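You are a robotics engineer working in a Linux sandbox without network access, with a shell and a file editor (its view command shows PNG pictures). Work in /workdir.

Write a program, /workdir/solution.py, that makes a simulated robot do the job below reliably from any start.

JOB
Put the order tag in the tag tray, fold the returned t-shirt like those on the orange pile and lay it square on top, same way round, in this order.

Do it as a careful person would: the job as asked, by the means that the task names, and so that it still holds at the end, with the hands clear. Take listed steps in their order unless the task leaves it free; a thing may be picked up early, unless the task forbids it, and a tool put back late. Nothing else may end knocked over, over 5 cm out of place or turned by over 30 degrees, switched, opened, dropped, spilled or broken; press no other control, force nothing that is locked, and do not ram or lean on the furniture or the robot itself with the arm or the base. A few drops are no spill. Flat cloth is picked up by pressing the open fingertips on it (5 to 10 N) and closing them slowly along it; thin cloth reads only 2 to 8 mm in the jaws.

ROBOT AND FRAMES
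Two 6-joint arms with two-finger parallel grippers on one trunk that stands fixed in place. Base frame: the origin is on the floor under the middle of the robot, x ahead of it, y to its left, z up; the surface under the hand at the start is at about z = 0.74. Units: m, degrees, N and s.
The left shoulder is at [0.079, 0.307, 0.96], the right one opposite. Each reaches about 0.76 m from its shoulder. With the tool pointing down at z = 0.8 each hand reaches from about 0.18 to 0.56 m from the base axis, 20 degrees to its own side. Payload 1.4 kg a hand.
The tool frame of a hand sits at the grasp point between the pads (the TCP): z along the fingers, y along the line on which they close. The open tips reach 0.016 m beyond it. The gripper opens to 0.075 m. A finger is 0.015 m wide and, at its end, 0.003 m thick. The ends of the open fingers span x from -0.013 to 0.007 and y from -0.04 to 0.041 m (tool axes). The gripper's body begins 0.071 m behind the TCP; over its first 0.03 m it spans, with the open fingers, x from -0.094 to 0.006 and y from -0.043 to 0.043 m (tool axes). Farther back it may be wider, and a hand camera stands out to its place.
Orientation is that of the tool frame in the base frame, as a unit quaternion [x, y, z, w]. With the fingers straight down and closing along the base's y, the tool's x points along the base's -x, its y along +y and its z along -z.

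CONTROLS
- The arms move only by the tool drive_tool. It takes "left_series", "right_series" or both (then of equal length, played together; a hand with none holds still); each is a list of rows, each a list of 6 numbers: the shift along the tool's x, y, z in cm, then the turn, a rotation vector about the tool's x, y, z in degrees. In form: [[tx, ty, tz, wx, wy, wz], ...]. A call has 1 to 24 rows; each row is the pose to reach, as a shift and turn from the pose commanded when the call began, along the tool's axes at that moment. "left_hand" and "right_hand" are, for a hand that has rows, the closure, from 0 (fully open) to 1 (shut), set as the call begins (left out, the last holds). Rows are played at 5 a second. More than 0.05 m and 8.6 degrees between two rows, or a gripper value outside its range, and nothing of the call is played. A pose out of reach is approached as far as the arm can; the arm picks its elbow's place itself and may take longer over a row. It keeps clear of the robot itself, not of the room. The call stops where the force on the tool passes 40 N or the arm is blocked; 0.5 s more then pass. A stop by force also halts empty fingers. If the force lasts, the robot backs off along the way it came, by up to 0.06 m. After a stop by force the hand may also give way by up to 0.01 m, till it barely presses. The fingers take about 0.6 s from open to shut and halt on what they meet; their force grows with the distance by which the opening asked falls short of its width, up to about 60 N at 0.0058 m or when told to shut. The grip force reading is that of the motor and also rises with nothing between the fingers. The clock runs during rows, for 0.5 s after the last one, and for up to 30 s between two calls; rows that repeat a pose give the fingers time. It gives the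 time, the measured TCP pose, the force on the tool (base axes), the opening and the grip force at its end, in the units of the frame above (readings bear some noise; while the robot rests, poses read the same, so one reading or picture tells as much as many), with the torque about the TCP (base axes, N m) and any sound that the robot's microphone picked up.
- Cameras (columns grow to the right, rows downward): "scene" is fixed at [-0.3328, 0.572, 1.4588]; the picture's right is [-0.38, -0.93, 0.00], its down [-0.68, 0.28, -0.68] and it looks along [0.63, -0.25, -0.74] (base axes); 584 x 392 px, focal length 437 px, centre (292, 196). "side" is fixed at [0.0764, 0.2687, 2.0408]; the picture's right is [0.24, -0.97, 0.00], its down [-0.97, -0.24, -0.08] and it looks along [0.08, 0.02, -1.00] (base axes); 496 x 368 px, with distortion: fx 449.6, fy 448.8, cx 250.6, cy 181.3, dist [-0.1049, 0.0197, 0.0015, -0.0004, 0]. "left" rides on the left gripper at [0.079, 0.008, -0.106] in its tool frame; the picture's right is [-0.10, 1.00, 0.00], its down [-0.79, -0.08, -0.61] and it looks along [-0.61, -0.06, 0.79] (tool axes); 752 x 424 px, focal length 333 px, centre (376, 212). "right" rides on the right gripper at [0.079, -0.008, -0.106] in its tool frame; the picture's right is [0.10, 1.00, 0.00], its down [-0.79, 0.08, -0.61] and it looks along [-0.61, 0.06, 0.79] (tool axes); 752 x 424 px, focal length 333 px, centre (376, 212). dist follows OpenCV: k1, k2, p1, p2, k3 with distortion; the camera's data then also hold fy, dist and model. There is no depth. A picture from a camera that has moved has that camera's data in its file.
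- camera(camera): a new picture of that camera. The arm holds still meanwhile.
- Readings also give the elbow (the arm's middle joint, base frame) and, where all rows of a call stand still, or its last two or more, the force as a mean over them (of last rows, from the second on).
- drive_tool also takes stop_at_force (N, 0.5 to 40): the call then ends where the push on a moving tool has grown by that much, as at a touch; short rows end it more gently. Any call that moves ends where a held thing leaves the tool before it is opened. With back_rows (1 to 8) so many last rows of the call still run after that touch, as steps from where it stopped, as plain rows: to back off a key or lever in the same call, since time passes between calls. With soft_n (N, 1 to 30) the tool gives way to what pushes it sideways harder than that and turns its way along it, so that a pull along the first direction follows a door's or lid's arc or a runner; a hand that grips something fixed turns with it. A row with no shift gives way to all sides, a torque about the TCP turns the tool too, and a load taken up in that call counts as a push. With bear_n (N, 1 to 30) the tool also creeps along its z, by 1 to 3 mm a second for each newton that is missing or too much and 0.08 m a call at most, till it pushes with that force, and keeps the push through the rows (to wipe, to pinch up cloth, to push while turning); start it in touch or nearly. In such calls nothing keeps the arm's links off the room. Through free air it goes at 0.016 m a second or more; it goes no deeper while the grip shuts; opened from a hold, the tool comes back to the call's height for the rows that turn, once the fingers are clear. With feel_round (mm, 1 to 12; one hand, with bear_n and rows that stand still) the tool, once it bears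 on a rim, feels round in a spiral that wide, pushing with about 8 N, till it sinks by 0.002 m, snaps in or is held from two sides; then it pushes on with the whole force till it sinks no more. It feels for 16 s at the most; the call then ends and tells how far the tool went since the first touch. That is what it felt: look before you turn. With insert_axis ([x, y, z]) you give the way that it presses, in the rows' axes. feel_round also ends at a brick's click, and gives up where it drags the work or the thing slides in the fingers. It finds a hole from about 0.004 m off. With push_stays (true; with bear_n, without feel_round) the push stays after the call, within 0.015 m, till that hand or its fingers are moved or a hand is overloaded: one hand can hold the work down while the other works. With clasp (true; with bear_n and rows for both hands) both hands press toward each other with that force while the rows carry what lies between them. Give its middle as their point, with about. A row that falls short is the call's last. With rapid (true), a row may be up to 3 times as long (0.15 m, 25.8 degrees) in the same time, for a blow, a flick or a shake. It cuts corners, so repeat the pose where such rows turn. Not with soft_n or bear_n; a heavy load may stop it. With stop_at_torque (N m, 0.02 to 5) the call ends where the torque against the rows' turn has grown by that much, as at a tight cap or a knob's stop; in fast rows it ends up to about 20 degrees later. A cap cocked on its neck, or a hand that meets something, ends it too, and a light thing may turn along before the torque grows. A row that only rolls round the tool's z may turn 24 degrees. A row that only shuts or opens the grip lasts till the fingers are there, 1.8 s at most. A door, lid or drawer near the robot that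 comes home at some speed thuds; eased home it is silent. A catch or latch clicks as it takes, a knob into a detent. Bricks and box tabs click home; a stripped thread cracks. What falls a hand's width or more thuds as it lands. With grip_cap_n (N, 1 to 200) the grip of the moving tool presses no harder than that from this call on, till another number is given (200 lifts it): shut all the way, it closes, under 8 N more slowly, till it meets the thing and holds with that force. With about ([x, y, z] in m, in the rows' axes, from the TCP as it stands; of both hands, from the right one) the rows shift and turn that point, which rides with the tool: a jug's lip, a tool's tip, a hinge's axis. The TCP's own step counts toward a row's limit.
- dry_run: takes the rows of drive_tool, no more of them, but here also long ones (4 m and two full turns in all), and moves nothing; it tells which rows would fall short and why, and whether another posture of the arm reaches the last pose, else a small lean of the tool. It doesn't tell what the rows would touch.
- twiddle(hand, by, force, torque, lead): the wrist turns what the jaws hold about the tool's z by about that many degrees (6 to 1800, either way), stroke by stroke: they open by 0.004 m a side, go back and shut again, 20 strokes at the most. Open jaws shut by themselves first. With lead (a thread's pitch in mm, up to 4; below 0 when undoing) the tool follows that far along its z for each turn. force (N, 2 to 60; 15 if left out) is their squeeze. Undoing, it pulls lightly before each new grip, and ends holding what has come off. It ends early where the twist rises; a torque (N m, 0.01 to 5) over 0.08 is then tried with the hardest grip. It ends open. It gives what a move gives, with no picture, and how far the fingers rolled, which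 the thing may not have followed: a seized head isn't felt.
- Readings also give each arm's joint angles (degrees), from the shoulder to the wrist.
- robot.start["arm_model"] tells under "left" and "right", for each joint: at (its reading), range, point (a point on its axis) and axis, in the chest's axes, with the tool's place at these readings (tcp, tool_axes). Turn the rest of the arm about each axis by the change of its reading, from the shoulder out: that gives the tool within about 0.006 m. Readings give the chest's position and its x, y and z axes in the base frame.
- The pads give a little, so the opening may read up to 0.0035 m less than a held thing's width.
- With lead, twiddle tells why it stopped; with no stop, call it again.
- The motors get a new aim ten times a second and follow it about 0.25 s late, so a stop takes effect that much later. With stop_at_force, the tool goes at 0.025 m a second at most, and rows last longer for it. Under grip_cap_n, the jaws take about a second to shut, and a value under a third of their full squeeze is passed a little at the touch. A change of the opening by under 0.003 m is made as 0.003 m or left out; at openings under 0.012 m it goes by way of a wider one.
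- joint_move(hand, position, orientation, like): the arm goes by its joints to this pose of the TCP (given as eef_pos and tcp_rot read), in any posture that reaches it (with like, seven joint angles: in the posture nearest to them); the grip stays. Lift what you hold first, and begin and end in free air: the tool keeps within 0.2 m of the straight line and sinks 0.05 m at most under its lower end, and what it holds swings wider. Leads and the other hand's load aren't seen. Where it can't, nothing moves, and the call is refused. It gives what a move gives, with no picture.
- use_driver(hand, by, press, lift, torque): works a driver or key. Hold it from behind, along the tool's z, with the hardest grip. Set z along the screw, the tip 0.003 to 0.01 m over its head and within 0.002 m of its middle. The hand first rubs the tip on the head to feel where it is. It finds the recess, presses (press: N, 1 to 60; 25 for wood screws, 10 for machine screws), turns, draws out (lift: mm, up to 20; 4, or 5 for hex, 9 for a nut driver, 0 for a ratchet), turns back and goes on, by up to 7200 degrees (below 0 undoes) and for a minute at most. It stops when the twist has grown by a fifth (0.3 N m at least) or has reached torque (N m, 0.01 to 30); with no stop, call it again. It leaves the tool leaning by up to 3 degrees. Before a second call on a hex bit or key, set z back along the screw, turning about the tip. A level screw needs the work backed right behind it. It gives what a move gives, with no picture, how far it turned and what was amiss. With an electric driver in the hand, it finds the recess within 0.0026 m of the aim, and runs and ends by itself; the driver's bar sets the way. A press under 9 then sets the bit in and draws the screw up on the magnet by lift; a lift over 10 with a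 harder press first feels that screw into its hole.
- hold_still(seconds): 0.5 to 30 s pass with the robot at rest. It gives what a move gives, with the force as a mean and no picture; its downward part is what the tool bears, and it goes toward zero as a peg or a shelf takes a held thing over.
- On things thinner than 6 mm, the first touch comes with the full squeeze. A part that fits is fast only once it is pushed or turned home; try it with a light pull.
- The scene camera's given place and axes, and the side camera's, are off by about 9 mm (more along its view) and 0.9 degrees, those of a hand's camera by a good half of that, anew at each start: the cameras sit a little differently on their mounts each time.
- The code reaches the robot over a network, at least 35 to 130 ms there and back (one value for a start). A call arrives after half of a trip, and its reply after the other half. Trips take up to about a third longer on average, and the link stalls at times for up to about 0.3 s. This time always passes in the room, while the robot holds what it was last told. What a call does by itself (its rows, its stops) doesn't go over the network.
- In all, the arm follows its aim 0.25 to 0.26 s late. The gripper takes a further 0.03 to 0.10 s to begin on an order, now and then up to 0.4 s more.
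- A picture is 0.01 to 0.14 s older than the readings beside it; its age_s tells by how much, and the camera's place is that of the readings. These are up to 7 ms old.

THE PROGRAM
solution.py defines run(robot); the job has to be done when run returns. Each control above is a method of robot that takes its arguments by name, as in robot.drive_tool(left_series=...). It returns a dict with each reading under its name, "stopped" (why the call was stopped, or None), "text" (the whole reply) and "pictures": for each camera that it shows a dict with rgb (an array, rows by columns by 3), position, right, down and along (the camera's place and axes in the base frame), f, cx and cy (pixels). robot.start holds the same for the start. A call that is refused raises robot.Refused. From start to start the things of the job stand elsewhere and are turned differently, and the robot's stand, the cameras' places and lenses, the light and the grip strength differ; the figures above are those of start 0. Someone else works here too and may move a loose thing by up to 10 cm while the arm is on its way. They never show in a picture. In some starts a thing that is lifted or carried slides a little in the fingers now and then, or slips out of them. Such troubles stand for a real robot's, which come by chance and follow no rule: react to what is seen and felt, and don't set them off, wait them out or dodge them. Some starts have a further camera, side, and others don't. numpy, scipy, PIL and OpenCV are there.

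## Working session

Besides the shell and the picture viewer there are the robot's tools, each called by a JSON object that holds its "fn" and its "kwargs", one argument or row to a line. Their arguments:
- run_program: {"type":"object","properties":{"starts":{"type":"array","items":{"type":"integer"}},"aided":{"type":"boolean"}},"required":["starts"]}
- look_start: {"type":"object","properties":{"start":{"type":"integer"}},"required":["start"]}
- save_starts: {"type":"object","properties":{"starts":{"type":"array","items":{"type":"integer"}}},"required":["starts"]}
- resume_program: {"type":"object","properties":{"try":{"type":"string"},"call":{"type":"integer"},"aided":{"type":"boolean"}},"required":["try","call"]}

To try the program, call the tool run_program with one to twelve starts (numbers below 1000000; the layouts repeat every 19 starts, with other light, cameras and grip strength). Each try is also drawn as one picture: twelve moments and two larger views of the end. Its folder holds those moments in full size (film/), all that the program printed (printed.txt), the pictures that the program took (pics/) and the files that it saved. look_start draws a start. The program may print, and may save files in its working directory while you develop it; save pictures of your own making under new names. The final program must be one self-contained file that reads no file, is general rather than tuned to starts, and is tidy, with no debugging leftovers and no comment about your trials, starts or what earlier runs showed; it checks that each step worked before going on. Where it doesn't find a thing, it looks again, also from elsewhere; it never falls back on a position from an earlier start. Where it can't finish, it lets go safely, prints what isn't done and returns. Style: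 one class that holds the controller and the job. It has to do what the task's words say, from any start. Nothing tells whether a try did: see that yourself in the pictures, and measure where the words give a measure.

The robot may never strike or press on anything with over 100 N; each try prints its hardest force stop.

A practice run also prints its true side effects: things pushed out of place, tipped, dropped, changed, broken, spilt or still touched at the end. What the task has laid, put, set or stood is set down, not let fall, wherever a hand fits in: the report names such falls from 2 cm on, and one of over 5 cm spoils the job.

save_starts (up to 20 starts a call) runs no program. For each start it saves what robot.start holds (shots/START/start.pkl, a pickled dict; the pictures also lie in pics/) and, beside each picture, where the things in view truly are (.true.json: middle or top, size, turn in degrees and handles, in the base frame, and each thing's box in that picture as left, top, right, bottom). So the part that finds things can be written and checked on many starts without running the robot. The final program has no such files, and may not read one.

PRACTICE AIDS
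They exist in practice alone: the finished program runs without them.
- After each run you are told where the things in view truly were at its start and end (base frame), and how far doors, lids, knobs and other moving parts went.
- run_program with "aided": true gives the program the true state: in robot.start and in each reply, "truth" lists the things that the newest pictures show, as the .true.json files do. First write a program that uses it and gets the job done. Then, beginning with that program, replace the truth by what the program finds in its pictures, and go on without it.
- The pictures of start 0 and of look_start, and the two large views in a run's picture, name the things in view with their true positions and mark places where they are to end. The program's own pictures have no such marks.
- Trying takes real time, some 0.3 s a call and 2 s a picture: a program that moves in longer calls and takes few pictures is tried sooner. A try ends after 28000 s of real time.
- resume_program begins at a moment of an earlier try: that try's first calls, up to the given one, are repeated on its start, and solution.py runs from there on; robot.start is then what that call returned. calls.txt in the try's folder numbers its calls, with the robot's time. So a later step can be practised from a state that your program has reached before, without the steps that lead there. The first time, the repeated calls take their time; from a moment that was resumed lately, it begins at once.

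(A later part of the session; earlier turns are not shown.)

{"fn": "run_program", "kwargs": {
  "starts": [4,9,12,13,15,17,18,3],
  "aided": true
}}

```text
start 4: the program ran to its end; ended at 94 s after 71 calls; force stops 0; side effects: rn pile was pushed out of place; picture: runs/020_start4/film.png
truly, at the start (base frame, m): order tag middle [0.39, 0.147, 0.749], turned 71.0 degrees; tray top [0.52, 0.24, 0.744], turned -90.0 degrees; returned t-shirt middle [0.519, -0.112, 0.762], its own corners (two of the hem, then the upper outer ends) [[0.477, -0.148, 0.743], [0.522, -0.106, 0.742], [0.567, -0.164, 0.741], [0.447, -0.013, 0.742]], the middle of its top edge [0.554, -0.067, 0.742], 22% lying open; tag tray middle [0.52, 0.24, 0.757], turned -90.0 degrees
truly, at the end (base frame, m): order tag middle [0.39, 0.147, 0.749], turned 71.0 degrees; tray top [0.52, 0.24, 0.744], turned -90.0 degrees; returned t-shirt middle [0.519, -0.112, 0.762], its own corners (two of the hem, then the upper outer ends) [[0.477, -0.148, 0.743], [0.522, -0.106, 0.742], [0.567, -0.164, 0.741], [0.447, -0.013, 0.742]], the middle of its top edge [0.554, -0.067, 0.742], 22% lying open; folded orange t-shirt middle [0.591, -0.432, 0.792], turned -97.0 degrees; folded orange t-shirt middle [0.588, -0.441, 0.771], turned -99.0 degrees; folded orange t-shirt middle [0.589, -0.445, 0.75], turned -101.0 degrees; ear plug box middle [0.38, 0.773, 0.783], turned -88.0 degrees

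start 9: the program ran to its end; ended at 90 s after 71 calls; force stops 0; side effects: rn pile was pushed out of place; picture: runs/020_start9/film.png
truly, at the start (base frame, m): order tag middle [0.377, 0.306, 0.749], turned -157.0 degrees; tray top [0.57, 0.24, 0.744], turned -90.0 degrees; returned t-shirt middle [0.564, -0.151, 0.762], its own corners (two of the hem, then the upper outer ends) [[0.509, -0.155, 0.743], [0.57, -0.147, 0.742], [0.573, -0.22, 0.741], [0.563, -0.028, 0.742]], the middle of its top edge [0.619, -0.134, 0.742], 22% lying open; tag tray middle [0.57, 0.24, 0.757], turned -90.0 degrees
truly, at the end (base frame, m): order tag middle [0.377, 0.306, 0.749], turned -157.0 degrees; tray top [0.57, 0.24, 0.744], turned -90.0 degrees; returned t-shirt middle [0.564, -0.151, 0.762], its own corners (two of the hem, then the upper outer ends) [[0.509, -0.155, 0.743], [0.57, -0.147, 0.742], [0.573, -0.22, 0.741], [0.563, -0.028, 0.742]], the middle of its top edge [0.619, -0.134, 0.742], 22% lying open; folded orange t-shirt middle [0.571, -0.517, 0.792], turned -62.0 degrees; folded orange t-shirt middle [0.575, -0.513, 0.771], turned -57.0 degrees; folded orange t-shirt middle [0.572, -0.496, 0.75], turned -57.0 degrees; ear plug box middle [0.43, 0.773, 0.783], turned -88.0 degrees

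start 12: the program ran to its end; ended at 92 s after 71 calls; force stops 0; side effects: rn pile was pushed out of place; picture: runs/020_start12/film.png
truly, at the start (base frame, m): order tag middle [0.342, 0.293, 0.749], turned 46.0 degrees; tray top [0.52, 0.24, 0.744], turned -90.0 degrees; returned t-shirt middle [0.477, -0.071, 0.762], its own corners (two of the hem, then the upper outer ends) [[0.43, -0.1, 0.743], [0.48, -0.064, 0.742], [0.518, -0.128, 0.741], [0.418, 0.037, 0.742]], the middle of its top edge [0.518, -0.03, 0.742], 22% lying open; tag tray middle [0.52, 0.24, 0.757], turned -90.0 degrees
truly, at the end (base frame, m): order tag middle [0.342, 0.293, 0.749], turned 46.0 degrees; tray top [0.52, 0.24, 0.744], turned -90.0 degrees; returned t-shirt middle [0.477, -0.071, 0.762], its own corners (two of the hem, then the upper outer ends) [[0.43, -0.1, 0.743], [0.48, -0.064, 0.742], [0.518, -0.128, 0.741], [0.418, 0.037, 0.742]], the middle of its top edge [0.518, -0.03, 0.742], 22% lying open; folded orange t-shirt middle [0.634, -0.376, 0.792], turned -132.0 degrees; folded orange t-shirt middle [0.627, -0.382, 0.771], turned -130.0 degrees; folded orange t-shirt middle [0.626, -0.39, 0.75], turned -132.0 degrees

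start 13: the program ran to its end; ended at 88 s after 71 calls; force stops 0; side effects: rn pile was pushed out of place; picture: runs/020_start13/film.png
truly, at the start (base frame, m): order tag middle [0.33, 0.279, 0.749], turned -76.0 degrees; tray top [0.52, 0.24, 0.744], turned -90.0 degrees; returned t-shirt middle [0.403, -0.171, 0.762], its own corners (two of the hem, then the upper outer ends) [[0.35, -0.188, 0.743], [0.408, -0.166, 0.742], [0.427, -0.237, 0.741], [0.376, -0.052, 0.742]], the middle of its top edge [0.453, -0.143, 0.742], 22% lying open; ear plug box middle [0.38, 0.773, 0.783], turned -88.0 degrees; ear plug box middle [0.47, 0.773, 0.783], turned -88.0 degrees; tag tray middle [0.52, 0.24, 0.757], turned -90.0 degrees
truly, at the end (base frame, m): order tag middle [0.33, 0.279, 0.749], turned -76.0 degrees; tray top [0.52, 0.24, 0.744], turned -90.0 degrees; returned t-shirt middle [0.403, -0.171, 0.762], its own corners (two of the hem, then the upper outer ends) [[0.35, -0.188, 0.743], [0.408, -0.166, 0.742], [0.427, -0.237, 0.741], [0.376, -0.052, 0.742]], the middle of its top edge [0.453, -0.143, 0.742], 22% lying open; folded orange t-shirt middle [0.597, -0.623, 0.792], turned -79.0 degrees; folded orange t-shirt middle [0.602, -0.608, 0.771], turned -77.0 degrees; folded orange t-shirt middle [0.605, -0.6, 0.75], turned -79.0 degrees; ear plug box middle [0.38, 0.773, 0.783], turned -88.0 degrees

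start 15: the program ran to its end; ended at 102 s after 80 calls; force stops 1, the hardest at 40 N; side effects: none; picture: runs/020_start15/film.png
truly, at the start (base frame, m): order tag middle [0.422, 0.035, 0.749], turned 90.0 degrees; tray top [0.47, 0.19, 0.744], turned -90.0 degrees; returned t-shirt middle [0.434, -0.149, 0.762], its own corners (two of the hem, then the upper outer ends) [[0.396, -0.189, 0.743], [0.436, -0.142, 0.742], [0.487, -0.195, 0.741], [0.352, -0.058, 0.742]], the middle of its top edge [0.464, -0.1, 0.742], 22% lying open; ear plug box middle [0.33, 0.723, 0.783], turned -88.0 degrees; ear plug box middle [0.42, 0.723, 0.783], turned -88.0 degrees; tag tray middle [0.47, 0.19, 0.757], turned -90.0 degrees; gauze box middle [0.51, 0.723, 0.787], turned -88.0 degrees; loose tea box middle [0.33, 0.809, 0.786], turned -90.0 degrees
truly, at the end (base frame, m): order tag middle [0.422, 0.035, 0.749], turned 90.0 degrees; tray top [0.47, 0.19, 0.744], turned -90.0 degrees; returned t-shirt middle [0.434, -0.149, 0.762], its own corners (two of the hem, then the upper outer ends) [[0.396, -0.189, 0.743], [0.436, -0.142, 0.742], [0.487, -0.195, 0.741], [0.352, -0.058, 0.742]], the middle of its top edge [0.464, -0.1, 0.742], 22% lying open; folded orange t-shirt middle [0.415, -0.601, 0.792], turned -110.0 degrees; folded orange t-shirt middle [0.425, -0.594, 0.771], turned -111.0 degrees; folded orange t-shirt middle [0.433, -0.587, 0.75], turned -115.0 degrees; ear plug box middle [0.33, 0.723, 0.783], turned -88.0 degrees; ear plug box middle [0.42, 0.723, 0.783], turned -88.0 degrees; loose tea box middle [0.33, 0.809, 0.786], turned -90.0 degrees

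start 17: the program ran to its end; ended at 117 s after 94 calls; force stops 0; side effects: rn pile was pushed out of place; picture: runs/020_start17/film.png
truly, at the start (base frame, m): order tag middle [0.266, 0.247, 0.749], turned 110.0 degrees; tray top [0.399, 0.319, 0.744], turned -87.0 degrees; returned t-shirt middle [0.462, -0.024, 0.762], its own corners (two of the hem, then the upper outer ends) [[0.416, -0.055, 0.743], [0.464, -0.017, 0.742], [0.505, -0.079, 0.741], [0.398, 0.082, 0.742]], the middle of its top edge [0.5, 0.019, 0.742], 22% lying open; tag tray middle [0.399, 0.319, 0.757], turned -87.0 degrees
truly, at the end (base frame, m): order tag middle [0.266, 0.247, 0.749], turned 110.0 degrees; tray top [0.399, 0.319, 0.744], turned -87.0 degrees; returned t-shirt middle [0.462, -0.024, 0.762], its own corners (two of the hem, then the upper outer ends) [[0.416, -0.055, 0.743], [0.464, -0.017, 0.742], [0.505, -0.079, 0.741], [0.398, 0.082, 0.742]], the middle of its top edge [0.5, 0.019, 0.742], 22% lying open; folded orange t-shirt middle [0.476, -0.393, 0.792], turned -114.0 degrees; folded orange t-shirt middle [0.474, -0.405, 0.771], turned -112.0 degrees; folded orange t-shirt middle [0.48, -0.411, 0.75], turned -111.0 degrees; tag tray middle [0.399, 0.319, 0.757], turned -87.0 degrees

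start 18: the program ran to its end; ended at 83 s after 71 calls; force stops 0; side effects: rn pile was pushed out of place; picture: runs/020_start18/film.png
truly, at the start (base frame, m): order tag middle [0.334, 0.178, 0.749], turned -40.0 degrees; tray top [0.514, 0.204, 0.744], turned -177.0 degrees; returned t-shirt middle [0.466, -0.232, 0.762], its own corners (two of the hem, then the upper outer ends) [[0.417, -0.257, 0.743], [0.47, -0.226, 0.742], [0.5, -0.293, 0.741], [0.419, -0.118, 0.742]], the middle of its top edge [0.511, -0.196, 0.742], 22% lying open; tag tray middle [0.514, 0.204, 0.757], turned -177.0 degrees
truly, at the end (base frame, m): order tag middle [0.334, 0.178, 0.749], turned -40.0 degrees; tray top [0.514, 0.204, 0.744], turned -177.0 degrees; returned t-shirt middle [0.466, -0.232, 0.762], its own corners (two of the hem, then the upper outer ends) [[0.417, -0.257, 0.743], [0.47, -0.226, 0.742], [0.5, -0.293, 0.741], [0.419, -0.118, 0.742]], the middle of its top edge [0.511, -0.196, 0.742], 22% lying open; folded orange t-shirt middle [0.622, -0.631, 0.792], turned -61.0 degrees; folded orange t-shirt middle [0.624, -0.628, 0.771], turned -58.0 degrees; folded orange t-shirt middle [0.624, -0.616, 0.75], turned -59.0 degrees

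start 3: the program ran to its end; ended at 88 s after 71 calls; force stops 0; side effects: rn pile was pushed out of place; picture: runs/020_start3/film.png
truly, at the start (base frame, m): order tag middle [0.508, 0.039, 0.749], turned 97.0 degrees; tray top [0.57, 0.19, 0.744], turned -90.0 degrees; returned t-shirt middle [0.52, -0.23, 0.762], its own corners (two of the hem, then the upper outer ends) [[0.484, -0.273, 0.743], [0.521, -0.223, 0.742], [0.576, -0.273, 0.741], [0.432, -0.145, 0.742]], the middle of its top edge [0.547, -0.179, 0.742], 22% lying open; tag tray middle [0.57, 0.19, 0.757], turned -90.0 degrees
truly, at the end (base frame, m): order tag middle [0.508, 0.039, 0.749], turned 97.0 degrees; tray top [0.57, 0.19, 0.744], turned -90.0 degrees; returned t-shirt middle [0.52, -0.23, 0.762], its own corners (two of the hem, then the upper outer ends) [[0.484, -0.273, 0.743], [0.521, -0.223, 0.742], [0.576, -0.273, 0.741], [0.432, -0.145, 0.742]], the middle of its top edge [0.547, -0.179, 0.742], 22% lying open; folded orange t-shirt middle [0.589, -0.574, 0.792], turned -104.0 degrees; folded orange t-shirt middle [0.586, -0.571, 0.771], turned -111.0 degrees; folded orange t-shirt middle [0.587, -0.566, 0.75], turned -116.0 degrees
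```

```bash
cd /workdir; for d in runs/020_*; do echo $d; cut -d' ' -f3- $d/trace.txt | cut -c1-150; done
```

```text
runs/020_start12
[ 0.581 -0.147 -0.236  0.694  1.303] [ 0.528  0.244 90.067] [ 0.477 -0.064]
pile [  0.553  -0.469 329.729] [[0.559, -0.476, -29.0], [0.556, -0.479, -28.0], [0.564, -0.477, -31.0]]
push right -1.0 0 0 0.09 miss [-4.379 -8.982 -2.98 ] z [ 0.205  0.351 -0.914]
pile [  0.611  -0.387 316.298] [[0.618, -0.392, -38.0], [0.613, -0.398, -36.0], [0.611, -0.407, -37.0]]
unreachable
unreachable
push right -1.0 0.0 20 0.02 miss [-0.288 -9.075 -3.179] z [ 0.164  0.372 -0.914]
pile [  0.626  -0.37  312.471] [[0.634, -0.376, -42.0], [0.627, -0.382, -40.0], [0.626, -0.39, -42.0]]
end
runs/020_start13
[ 0.579 -0.135  1.178  0.694  1.3  ] [ 0.517  0.254 91.852] [ 0.402 -0.156]
pile [ 0.595 -0.513  0.201] [[0.595, -0.529, 0.0], [0.602, -0.535, 1.0], [0.605, -0.531, -1.0]]
unreachable
push right 1.0 0.04 0 0.05 miss [-0.69   6.126 -2.015] z [ 0.181 -0.459 -0.87 ]
pile [  0.589  -0.559 351.523] [[0.587, -0.579, -11.0], [0.594, -0.581, -9.0], [0.601, -0.575, -11.0]]
push right 1.0 -0.06 0 0.06 miss [-0.2    1.77   0.149] z [-0.06  -0.402 -0.914]
pile [ 0.598 -0.603 16.47 ] [[0.597, -0.623, 11.0], [0.602, -0.608, 13.0], [0.605, -0.6, 11.0]]
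unreachable
end
runs/020_start15
[ 0.517 -0.195  0.86   0.693  1.318] [ 0.457  0.199 91.004] [ 0.417 -0.14 ]
pile [  0.399  -0.621 -25.385] [[0.409, -0.625, -25.0], [0.407, -0.63, -24.0], [0.415, -0.625, -26.0]]
STOP stopped in row 2 (right hand): the arm was blocked; the commanded pose is now the measured one
SHORT right cmd [ 0.335 -0.744  0.752] read [ 0.332 -0.741  0.781] 0.535 [-0.1, 1.3, -1.0]
push right -1.0 0 0 0.09 miss [ -3.364 -15.52    3.399] z [ 0.174  0.367 -0.914]
pile [  0.445  -0.534 325.582] [[0.455, -0.543, -35.0], [0.451, -0.55, -33.0], [0.452, -0.56, -33.0]]
STOP stopped in row 5 (right hand): the force on the tool passed its limit at 40 N (the readings are from after the stop); the commanded pose is now t
SHORT right cmd [ 0.499 -0.519  0.753] read [ 0.539 -0.474  0.757] 18.473 [-2.4, 1.4, 0.9]
push right 1.0 0.04 0 0.05 miss [38.067 47.669  2.451] z [-0.201 -0.35  -0.915]
pile [  0.429  -0.556 321.788] [[0.438, -0.565, -39.0], [0.444, -0.561, -36.0], [0.446, -0.568, -36.0]]
push right 1.0 -0.06 0 0.06 miss [12.677 12.868 -0.717] z [-0.252 -0.32  -0.914]
pile [  0.406  -0.594 341.75 ] [[0.415, -0.601, -20.0], [0.425, -0.594, -21.0], [0.433, -0.587, -25.0]]
unreachable
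end
runs/020_start17
[ 0.548 -0.046  0.844  0.697  1.312] [ 0.415  0.325 93.562] [ 0.476 -0.017]
pile [  0.523  -0.342 339.485] [[0.509, -0.346, -21.0], [0.508, -0.354, -20.0], [0.515, -0.348, -23.0]]
SHORT right cmd [ 0.491 -0.352  0.761] read [ 0.463 -0.439  0.76 ] 128.0 [1.0, -0.8, -1.4]
push right -1.0 0 0 0.09 miss [-35.511 -93.016  -4.543] z [ 0.143  0.381 -0.914]
SHORT right cmd [ 0.482 -0.374  0.771] read [ 0.463 -0.439  0.76 ] 127.895 [0.7, -1.2, -1.1]
pile [  0.523  -0.342 338.957] [[0.509, -0.345, -21.0], [0.509, -0.354, -20.0], [0.515, -0.348, -23.0]]
push right 1.0 0.04 0 0.05 miss [ 2.13   3.501 -2.254] z [ 0.143 -0.388 -0.91 ]
pile [  0.518  -0.39  323.6  ] [[0.489, -0.389, -35.0], [0.485, -0.393, -34.0], [0.491, -0.392, -37.0]]
push right 1.0 -0.06 0 0.06 miss [-0.893  3.458 -5.85 ] z [-0.112 -0.336 -0.935]
pile [  0.485  -0.422 343.71 ] [[0.47, -0.425, -17.0], [0.47, -0.436, -16.0], [0.475, -0.432, -18.0]]
push right -1.0 0.0 20 0.02 miss [-2.023 -1.542 -3.251] z [-0.026  0.406 -0.914]
SHORT right cmd [ 0.306 -0.409  1.038] read [ 0.421 -0.459  0.962] 66.652 [0.5, -0.1, -0.4]
pile [  0.49   -0.39  -24.756] [[0.476, -0.393, -24.0], [0.474, -0.405, -22.0], [0.48, -0.411, -21.0]]
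end
runs/020_start18
[ 0.617 -0.212 -1.39   0.69   1.306] [0.523 0.195 1.997] [ 0.457 -0.235]
pile [ 0.557 -0.564 21.63 ] [[0.58, -0.548, 26.0], [0.586, -0.557, 27.0], [0.589, -0.549, 24.0]]
unreachable
push right 1.0 0.04 0 0.05 miss [0.367 5.512 2.782] z [ 0.15  -0.378 -0.914]
pile [ 0.562 -0.607 18.98 ] [[0.588, -0.6, 15.0], [0.594, -0.593, 19.0], [0.597, -0.58, 17.0]]
push right 1.0 -0.06 0 0.06 miss [-3.414  5.603  0.669] z [ 0.132 -0.385 -0.914]
pile [ 0.596 -0.644 30.236] [[0.622, -0.631, 29.0], [0.624, -0.628, 32.0], [0.624, -0.616, 31.0]]
unreachable
end
runs/020_start3
[ 0.616 -0.214 -0.963  0.697  1.313] [ 0.569  0.183 89.711] [ 0.506 -0.239]
pile [  0.517  -0.629 -26.285] [[0.542, -0.622, -25.0], [0.54, -0.627, -23.0], [0.547, -0.622, -26.0]]
push right -1.0 0 0 0.09 miss [ 0.409 -4.728  0.579] z [ 0.386  0.214 -0.897]
pile [  0.579  -0.539 323.483] [[0.602, -0.532, -34.0], [0.594, -0.541, -33.0], [0.592, -0.549, -34.0]]
unreachable
push right 1.0 -0.06 0 0.06 miss [5.357 2.835 3.735] z [-0.121 -0.37  -0.921]
pile [  0.565  -0.585 342.181] [[0.589, -0.574, -14.0], [0.586, -0.571, -21.0], [0.587, -0.566, -26.0]]
unreachable
end
runs/020_start4
[ 0.566 -0.184 -3.494  0.683  1.31 ] [ 0.539  0.214 86.659] [ 0.512 -0.136]
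pile [  0.518  -0.502 337.637] [[0.552, -0.478, -18.0], [0.552, -0.488, -17.0], [0.559, -0.482, -19.0]]
push right -1.0 0 0 0.09 miss [-2.734 -4.492 -2.475] z [ 0.155  0.376 -0.914]
pile [  0.567  -0.416 325.303] [[0.597, -0.389, -29.0], [0.594, -0.393, -27.0], [0.595, -0.401, -28.0]]
unreachable
push right 1.0 -0.06 0 0.06 miss [-0.161  1.267 -2.935] z [-0.071 -0.353 -0.933]
pile [  0.559  -0.462 -11.206] [[0.591, -0.432, -7.0], [0.588, -0.441, -9.0], [0.589, -0.445, -11.0]]
unreachable
end
runs/020_start9
[ 0.627 -0.148  0.1    0.695  1.303] [ 0.576  0.243 90.528] [ 0.566 -0.14 ]
pile [ 0.521 -0.444 22.776] [[0.526, -0.443, 24.0], [0.532, -0.452, 25.0], [0.535, -0.443, 23.0]]
unreachable
push right 1.0 0.04 0 0.05 miss [ 0.6   11.764  3.022] z [ 0.157 -0.375 -0.914]
pile [ 0.523 -0.478 22.821] [[0.533, -0.488, 13.0], [0.539, -0.481, 18.0], [0.541, -0.462, 18.0]]
push right 1.0 -0.06 0 0.06 miss [-4.232  6.879 -0.734] z [ 0.158 -0.375 -0.914]
pile [ 0.561 -0.511 35.795] [[0.571, -0.517, 28.0], [0.575, -0.513, 33.0], [0.572, -0.496, 33.0]]
unreachable
end
```

```bash
cd /workdir && ls && wc -l src/*.py && cat mk.sh && cat src/a_motion.py
```

```text
__pycache__
dev
mk.sh
pics
runs
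shots
solution.py
src
start0
tmp
  345 src/a_motion.py
  296 src/b_seeing.py
  114 src/c_tag.py
  264 src/d_cloth.py
   55 src/e_fold.py
   15 src/f_pile.py
    1 src/s14.py
    6 src/x1.py
   28 src/x2.py
   16 src/x3.py
   29 src/x4.py
   22 src/x5.py
   20 src/x6.py
   45 src/z_dev.py
 1256 total
#!/bin/bash
cd /workdir; cat src/[a-h]_*.py src/z_dev.py "$@" > solution.py; python -m py_compile solution.py
"""Put the order tag in its tray, then spread, fold and pile the returned t-shirt."""
import itertools

import cv2
import numpy as np
from scipy.spatial.transform import Rotation

# The robot: lengths in m, angles in degrees.
HANDS = ('left', 'right')
BASE = {'left': np.array([0.06, 0.3, 0.96]), 'right': np.array([0.06, -0.3, 0.96])}
TOOL_DOWN = np.diag([-1.0, 1.0, -1.0])
UP = np.array([0.0, 0.0, 1.0])
WRIST = np.array([-0.044, 0.0, -0.1663])
JOINT_LOW = np.array([-134.0, -84.0, 38.0, -84.0, -84.0, -113.0])
JOINT_HIGH = np.array([134.0, 114.0, 170.0, 84.0, 84.0, 113.0])
FINGER_TIP = 0.015
FULL_OPENING = 0.075
# Balls (x, y, z, radius in the tool frame) round the gripper's rail, camera and wrist.
TOOL_BALLS = np.array([[-0.044, 0.0, -0.105, 0.045], [-0.044, 0.065, -0.1, 0.032], [-0.044, -0.065, -0.1, 0.032],
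                       [0.079, 0.0, -0.106, 0.027], [-0.044, 0.0, -0.166, 0.05]])
# Boxes are (x, y, turn, length, width, bottom, top).
MOUNTING_PLATE = (0.052, 0.0, 0.0, 0.225, 0.83, 0.84, 0.9)
MAST = (-0.05, 0.0, 0.0, 0.22, 0.14, 0.0, 2.0)

# The things of the job: length, width, height.
TABLE_Z = 0.74
SIZES = {'tray': (0.15, 0.14, 0.035), 'tag': (0.062, 0.04, 0.018), 'pile': (0.212, 0.182, 0.058)}
CORNER_RADIUS = {'tray': 0.01, 'tag': 0.002, 'pile': 0.02}
PILE_SUN = (-0.052, 0.0)  # the print on the top shirt; the collar is towards x

# Half the outline of the spread t-shirt: along it from the hem, and across it from its middle line.
HALF_SHIRT = np.array([[0.0, 0.157], [0.25, 0.157], [0.248, 0.2], [0.338, 0.234], [0.385, 0.125], [0.432, 0.052]])
SHIRT = np.vstack([HALF_SHIRT, [[0.423, 0.0]], HALF_SHIRT[::-1] * [1, -1]])
SHIRT_LENGTH = 0.432
FOLD_AT = 0.0915  # from the middle line to the folded sides
COLLAR_END = np.array([[0.405, FOLD_AT], [0.432, 0.052], [0.423, 0.0], [0.432, -0.052], [0.405, -FOLD_AT]])
STRIP = np.vstack([[0.0, FOLD_AT], COLLAR_END, [0.0, -FOLD_AT]])
PACKET = np.vstack([[0.212, FOLD_AT], COLLAR_END, [0.212, -FOLD_AT]])

CELL = 0.0025
PINCH_REACH = 0.63
HIGH_REACH = 0.7
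HANG_HEIGHT = 0.53

# What a pixel shows.
OTHER, TABLE, TRAY, CLOTH, TAG, PRINT = range(6)
COLOUR = {'tray': TRAY, 'tag': TAG, 'pile': CLOTH}


class ShirtFolder:
    """Two-armed controller and the job that it does."""

    def __init__(self, robot):
        self.robot = robot
        self.reading = robot.start
        self.command = {hand: self.read_pose(hand) for hand in HANDS}
        self.holding = dict.fromkeys(HANDS, False)
        self.fixed_cameras = [name for name in robot.start['pictures'] if name not in HANDS]
        # Per camera: its turn and shift on the mount, then the offsets of its arm's joints.
        self.errors = {name: np.zeros(12) for name in (*HANDS, *self.fixed_cameras)}
        self.places = {}
        self.table = None

    # ------------------------------------------------------------------ geometry

    @staticmethod
    def turn(axis, angle):
        """Rotation matrix about the x, y or z axis (0, 1 or 2)."""
        cos, sin = np.cos(np.radians(angle)), np.sin(np.radians(angle))
        i, j = (axis + 1) % 3, (axis + 2) % 3
        matrix = np.eye(3)
        matrix[i, i], matrix[i, j], matrix[j, i], matrix[j, j] = cos, -sin, sin, cos
        return matrix

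    @staticmethod
    def direction(angle):
        return np.array([np.cos(np.radians(angle)), np.sin(np.radians(angle))])

    @staticmethod
    def bearing(vector):
        return np.degrees(np.arctan2(vector[1], vector[0]))

    @staticmethod
    def wrap(angle, period=360):
        return (angle + period / 2) % period - period / 2

    @staticmethod
    def point(xy, height):
        """The point at a height above the table."""
        return np.array([xy[0], xy[1], TABLE_Z + height])

    @staticmethod
    def between(first, second, share):
        """The pose a share of the way from one pose to another."""
        turn = Rotation.from_matrix(first[1].T @ second[1]).as_rotvec()
        return first[0] + share * (second[0] - first[0]), first[1] @ Rotation.from_rotvec(share * turn).as_matrix()

    @staticmethod
    def angle_between(first, second):
        return np.degrees(np.arccos(np.clip((np.trace(first.T @ second) - 1) / 2, -1, 1)))

    def to_base(self, place, local):
        """Points of the frame at place (x, y, turn), in the base frame."""
        return np.asarray(local) @ self.turn(2, place[2])[:2, :2].T + np.asarray(place[:2])

    def to_local(self, place, points):
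        return (np.asarray(points)[..., :2] - np.asarray(place[:2])) @ self.turn(2, place[2])[:2, :2]

    def outside(self, box, points):
        """How far points lie outside a box's footprint; negative within it."""
        excess = np.abs(self.to_local(box, points)) - np.array(box[3:5]) / 2
        return np.linalg.norm(np.maximum(excess, 0), axis=-1) + np.minimum(excess.max(axis=-1), 0)

    def box_of(self, thing):
        length, width, height = SIZES[thing]
        return (*self.places[thing], length, width, TABLE_Z, TABLE_Z + height)

    def obstacles(self):
        return [self.box_of(thing) for thing in ('tray', 'pile') if thing in self.places]

    # ---------------------------------------------------------------- kinematics

    def attitude(self, heading, tilt=0.0):
        """Fingers down, tilted towards a heading and closing level, across it."""
        return self.turn(2, heading) @ self.turn(1, -tilt) @ TOOL_DOWN

    def azimuth(self, hand, position):
        return self.bearing(np.asarray(position[:2]) - BASE[hand][:2])

    @staticmethod
    def radius(hand, positions):
        return np.linalg.norm(np.asarray(positions)[..., :2] - BASE[hand][:2], axis=-1)

    def joints_for(self, hand, position, axes):
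        """The six joint angles of a pose, or None beyond the arm's length."""
        wrist = position + axes @ WRIST - BASE[hand]
        swing = self.bearing(wrist)
        local = self.turn(2, -swing) @ axes @ TOOL_DOWN
        pitch = np.arctan2(local[0, 2], local[2, 2])
        out = np.hypot(wrist[0], wrist[1]) - 0.02 + 0.074 * np.sin(pitch)
        up = wrist[2] + 0.074 * np.cos(pitch)
        upper, fore = 0.264, np.hypot(0.245, 0.06)
        cosine = (out ** 2 + up ** 2 - upper ** 2 - fore ** 2) / (2 * upper * fore)
        if abs(cosine) > 1:
            return None
        bend = np.arccos(cosine)
        shoulder = np.arctan2(out, up) - np.arctan2(fore * np.sin(bend), upper + fore * cosine)
        elbow = bend + np.arctan2(0.06, 0.245)
        return np.array([swing, *np.degrees([shoulder, elbow, pitch + np.pi - shoulder - elbow,
                                             -np.arcsin(np.clip(local[1, 2], -1, 1)),
                                             np.arctan2(local[1, 0], local[1, 1])])])

    def chain(self, hand, joints):
        """Elbow, end of the forearm and tool pose at these joint angles."""
        axes = self.turn(2, joints[0])
        shoulder = BASE[hand] + 0.02 * axes[:, 0]
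        axes = axes @ self.turn(1, joints[1])
        elbow = shoulder + 0.264 * axes[:, 2]
        axes = axes @ self.turn(1, joints[2] - 90)
        forearm = elbow + axes @ [0.245, 0.0, 0.06]
        axes = axes @ self.turn(1, joints[3] - 90)
        wrist = forearm - 0.074 * axes[:, 2]
        axes = axes @ self.turn(0, joints[4]) @ self.turn(2, joints[5]) @ TOOL_DOWN
        return elbow, forearm, (wrist - axes @ WRIST, axes)

    def offset(self, hand, pose, sign):
        """A pose as read turned into the true one (sign 1), or back (sign -1)."""
        joints = self.joints_for(hand, *pose)
        return pose if joints is None else self.chain(hand, joints + sign * self.errors[hand][6:])[2]

    def read_pose(self, hand):
        return (np.array(self.reading[hand + '_eef_pos'], float),
                Rotation.from_quat(self.reading[hand + '_tcp_rot']).as_matrix())

    def actual(self, hand):
        return self.offset(hand, self.read_pose(hand), 1)

    def aimed(self, hand):
        return self.offset(hand, self.command[hand], 1)

    def reaches(self, hand, position, axes):
        """Whether the arm can take a pose with its gripper's body clear of the room."""
        joints = self.joints_for(hand, position, axes)
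        if joints is None or (joints < JOINT_LOW).any() or (joints > JOINT_HIGH).any():
            return False
        centres, radii = position + TOOL_BALLS[:, :3] @ axes.T, TOOL_BALLS[:, 3]
        if (centres[:, 2] - radii).min() < TABLE_Z + 0.008:
            return False
        for box in [MOUNTING_PLATE, MAST] + self.obstacles():
            rise = np.maximum(0, np.maximum(centres[:, 2] - box[6], box[5] - centres[:, 2]))
            if (rise < radii + 0.005).any() and (
                    np.hypot(np.maximum(self.outside(box, centres), 0), rise) < radii + 0.005).any():
                return False
        return True

    def lean(self, hand, position, axes):
        """The pose with these axes leaned in the arm's plane as little as it needs, or None."""
        position = np.asarray(position, float)
        plane = self.turn(2, self.azimuth(hand, position))
        for angle in itertools.chain([0], *((step, -step) for step in range(2, 42, 2)), range(42, 126, 2)):
            leaned = plane @ self.turn(1, -angle) @ plane.T @ axes
            if self.reaches(hand, position, leaned):
                return position, leaned
        return None

    def stance(self, hand, position, roll=0.0, tilt=0.0):
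        """The most upright pose at a position, rolled away from the arm's plane, or None."""
        return self.lean(hand, position,
                         self.attitude(self.azimuth(hand, position), tilt) @ self.turn(2, -roll))

    def level_stance(self, hand, position, headings, most_tilt=38):
        """The first pose with level fingertips, at one of the headings, that also has room above."""
        for heading in headings:
            for tilt in sorted(range(-38, most_tilt + 1, 2), key=abs):
                axes = self.attitude(heading, tilt)
                if all(self.reaches(hand, position + rise * UP, axes) for rise in (-0.004, 0.04)):
                    return position, axes
        return None

    def balls(self, hand, pose):
        elbow, forearm, _ = self.chain(hand, self.joints_for(hand, *pose))
        arm = [[*(elbow + share * (forearm - elbow)), 0.055] for share in (0, 0.33, 0.66)] + [[*forearm, 0.075]]
        tool = np.c_[pose[0] + TOOL_BALLS[:, :3] @ pose[1].T, TOOL_BALLS[:, 3]]
        return np.vstack([arm, tool, [*(pose[0] - 0.03 * pose[1][:, 2]), 0.035]])

    def arms_gap(self, poses):
        """The room between the two arms at these poses."""
        left, right = (self.balls(hand, poses[hand]) for hand in HANDS)
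        return (np.linalg.norm(left[:, None, :3] - right[:, :3], axis=2) - left[:, None, 3] - right[:, 3]).min()

    # -------------------------------------------------------------------- motion

    def call(self, control, **arguments):
        reply = getattr(self.robot, control)(**arguments)
        if 'left_eef_pos' in reply:
            self.reading = reply
        return reply

    def rows_through(self, ways, speed):
        """Poses, a fifth of a second apart, that lead the hands through their waypoints together."""
        now = {hand: self.aimed(hand) for hand in ways}
        rows = {hand: [now[hand]] for hand in ways}
        stride, swing = speed / 5, 8.2 * max(1.0, speed / 0.24)

        def steps(first, second, slack):
            return int(np.ceil(max(1e-6, *(max(np.linalg.norm(second[hand][0] - first[hand][0]) / (slack * stride),
                                               self.angle_between(first[hand][1], second[hand][1]) / swing)
                                           for hand in ways))))

        for waypoints in zip(*ways.values()):
            if any(pose is None for pose in waypoints):
                raise RuntimeError('a place is out of reach')
            goal = dict(zip(ways, waypoints))
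            count = steps(now, goal, 1.0)
            for step in range(1, count + 1):
                last = {hand: rows[hand][-1] for hand in ways}
                poses = {hand: self.between(now[hand], goal[hand], step / count) for hand in ways}
                if step < count:
                    poses = {hand: self.lean(hand, *pose) or pose for hand, pose in poses.items()}
                parts = steps(last, poses, 1.001)
                for hand in ways:
                    rows[hand] += [self.between(last[hand], poses[hand], (part + 1) / parts) for part in range(parts)]
            now = goal
        return {hand: poses[1:] for hand, poses in rows.items()}

    def move(self, ways, speed=0.235, opening=None, **options):
        """Lead hands through waypoints; whether they got to the end."""
        rows = self.rows_through(ways, speed)
        if speed > 0.24:
            options['rapid'] = True
        for start in range(0, len(next(iter(rows.values()))), 24):
            arguments = dict(options)
            for hand, poses in rows.items():
                position, axes = self.command[hand]
                poses = [self.offset(hand, pose, -1) for pose in poses[start:start + 24]]
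                arguments[hand + '_series'] = [
                    [*(100 * axes.T @ (spot - position)).tolist(),
                     *Rotation.from_matrix(axes.T @ turned).as_rotvec(degrees=True).tolist()] for spot, turned in poses]
                if opening is not None:
                    arguments[hand + '_hand'] = 1 - opening / FULL_OPENING
                self.command[hand] = poses[-1]
            stopped = self.call('drive_tool', **arguments)['stopped']
            if not all([self.keep_track(hand, stopped, options) for hand in rows]):
                return False
        return True

    def keep_track(self, hand, stopped, options):
        """Square the remembered command with the readings; False if the call fell short."""
        command, read = self.command[hand], self.read_pose(hand)
        if 'bear_n' in options and not stopped:
            way = command[1][:, 2]
            self.command[hand] = command[0] + way * (way @ (read[0] - command[0]) + 0.005), command[1]
        elif stopped or np.linalg.norm(command[0] - read[0]) > 0.035 or self.angle_between(command[1], read[1]) > 10:
            self.command[hand] = read
            return False
        elif not self.holding[hand] and read[0][2] > TABLE_Z + 0.05:
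            self.command[hand] = self.between(command, read, 0.2)
        return True

    def set_jaws(self, hands, opening, **options):
        return self.move({hand: [self.aimed(hand)] for hand in hands}, opening=opening, **options)

    def way_over(self, hand, goal, height):
        """Waypoints to a pose: up to a height, round the shoulder and down."""
        start = self.aimed(hand)
        ends = [self.lean(hand, np.array([*pose[0][:2], max(pose[0][2], TABLE_Z + height)]), pose[1]) or pose
                for pose in (start, goal)]
        first, last = (self.joints_for(hand, *pose) for pose in ends)
        way = [ends[0]]
        for share in (0.25, 0.5, 0.75) if first is not None and last is not None else ():
            position, axes = self.chain(hand, first + share * (last - first))[2]
            position[2] = max(position[2], TABLE_Z + height)
            way.append(self.lean(hand, position, axes) or (position, axes))
        return [pose for pose, before in zip(way + [ends[1], goal], [start] + way + [ends[1]])
                if pose is goal or np.linalg.norm(pose[0] - before[0]) > 0.002
                or self.angle_between(pose[1], before[1]) > 1]

    def travel(self, hand, goal, height=0.13, opening=None, speed=0.4):
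        """Take an empty hand to a pose, moving the other one aside if it is in the way."""
        if goal is None:
            raise RuntimeError('a place is out of reach')
        other = self.other(hand)
        for _ in range(2):
            way = self.way_over(hand, goal, height)
            if not self.holding[other] and min(
                    self.arms_gap({hand: pose, other: self.aimed(other)}) for pose in way) < 0.04:
                self.move({other: self.way_over(other, self.rest_pose(other), 0.2)}, speed)
            if self.move({hand: way}, speed, opening):
                return
        raise RuntimeError('an arm is held up on its way')

    @staticmethod
    def other(hand):
        return HANDS[hand == 'left']

    def raised(self, hand, azimuth, radius, height, roll=0.0, tilt=0.0):
        """A pose in the air, given round the shoulder."""
        return self.stance(hand, self.point(BASE[hand][:2] + radius * self.direction(azimuth), height), roll, tilt)

    def rest_pose(self, hand):
        return self.raised(hand, 45 if hand == 'left' else -45, 0.24, 0.3)

    def rest(self, hands=HANDS):
        for hand in hands:
            self.travel(hand, self.rest_pose(hand), 0.2)
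```

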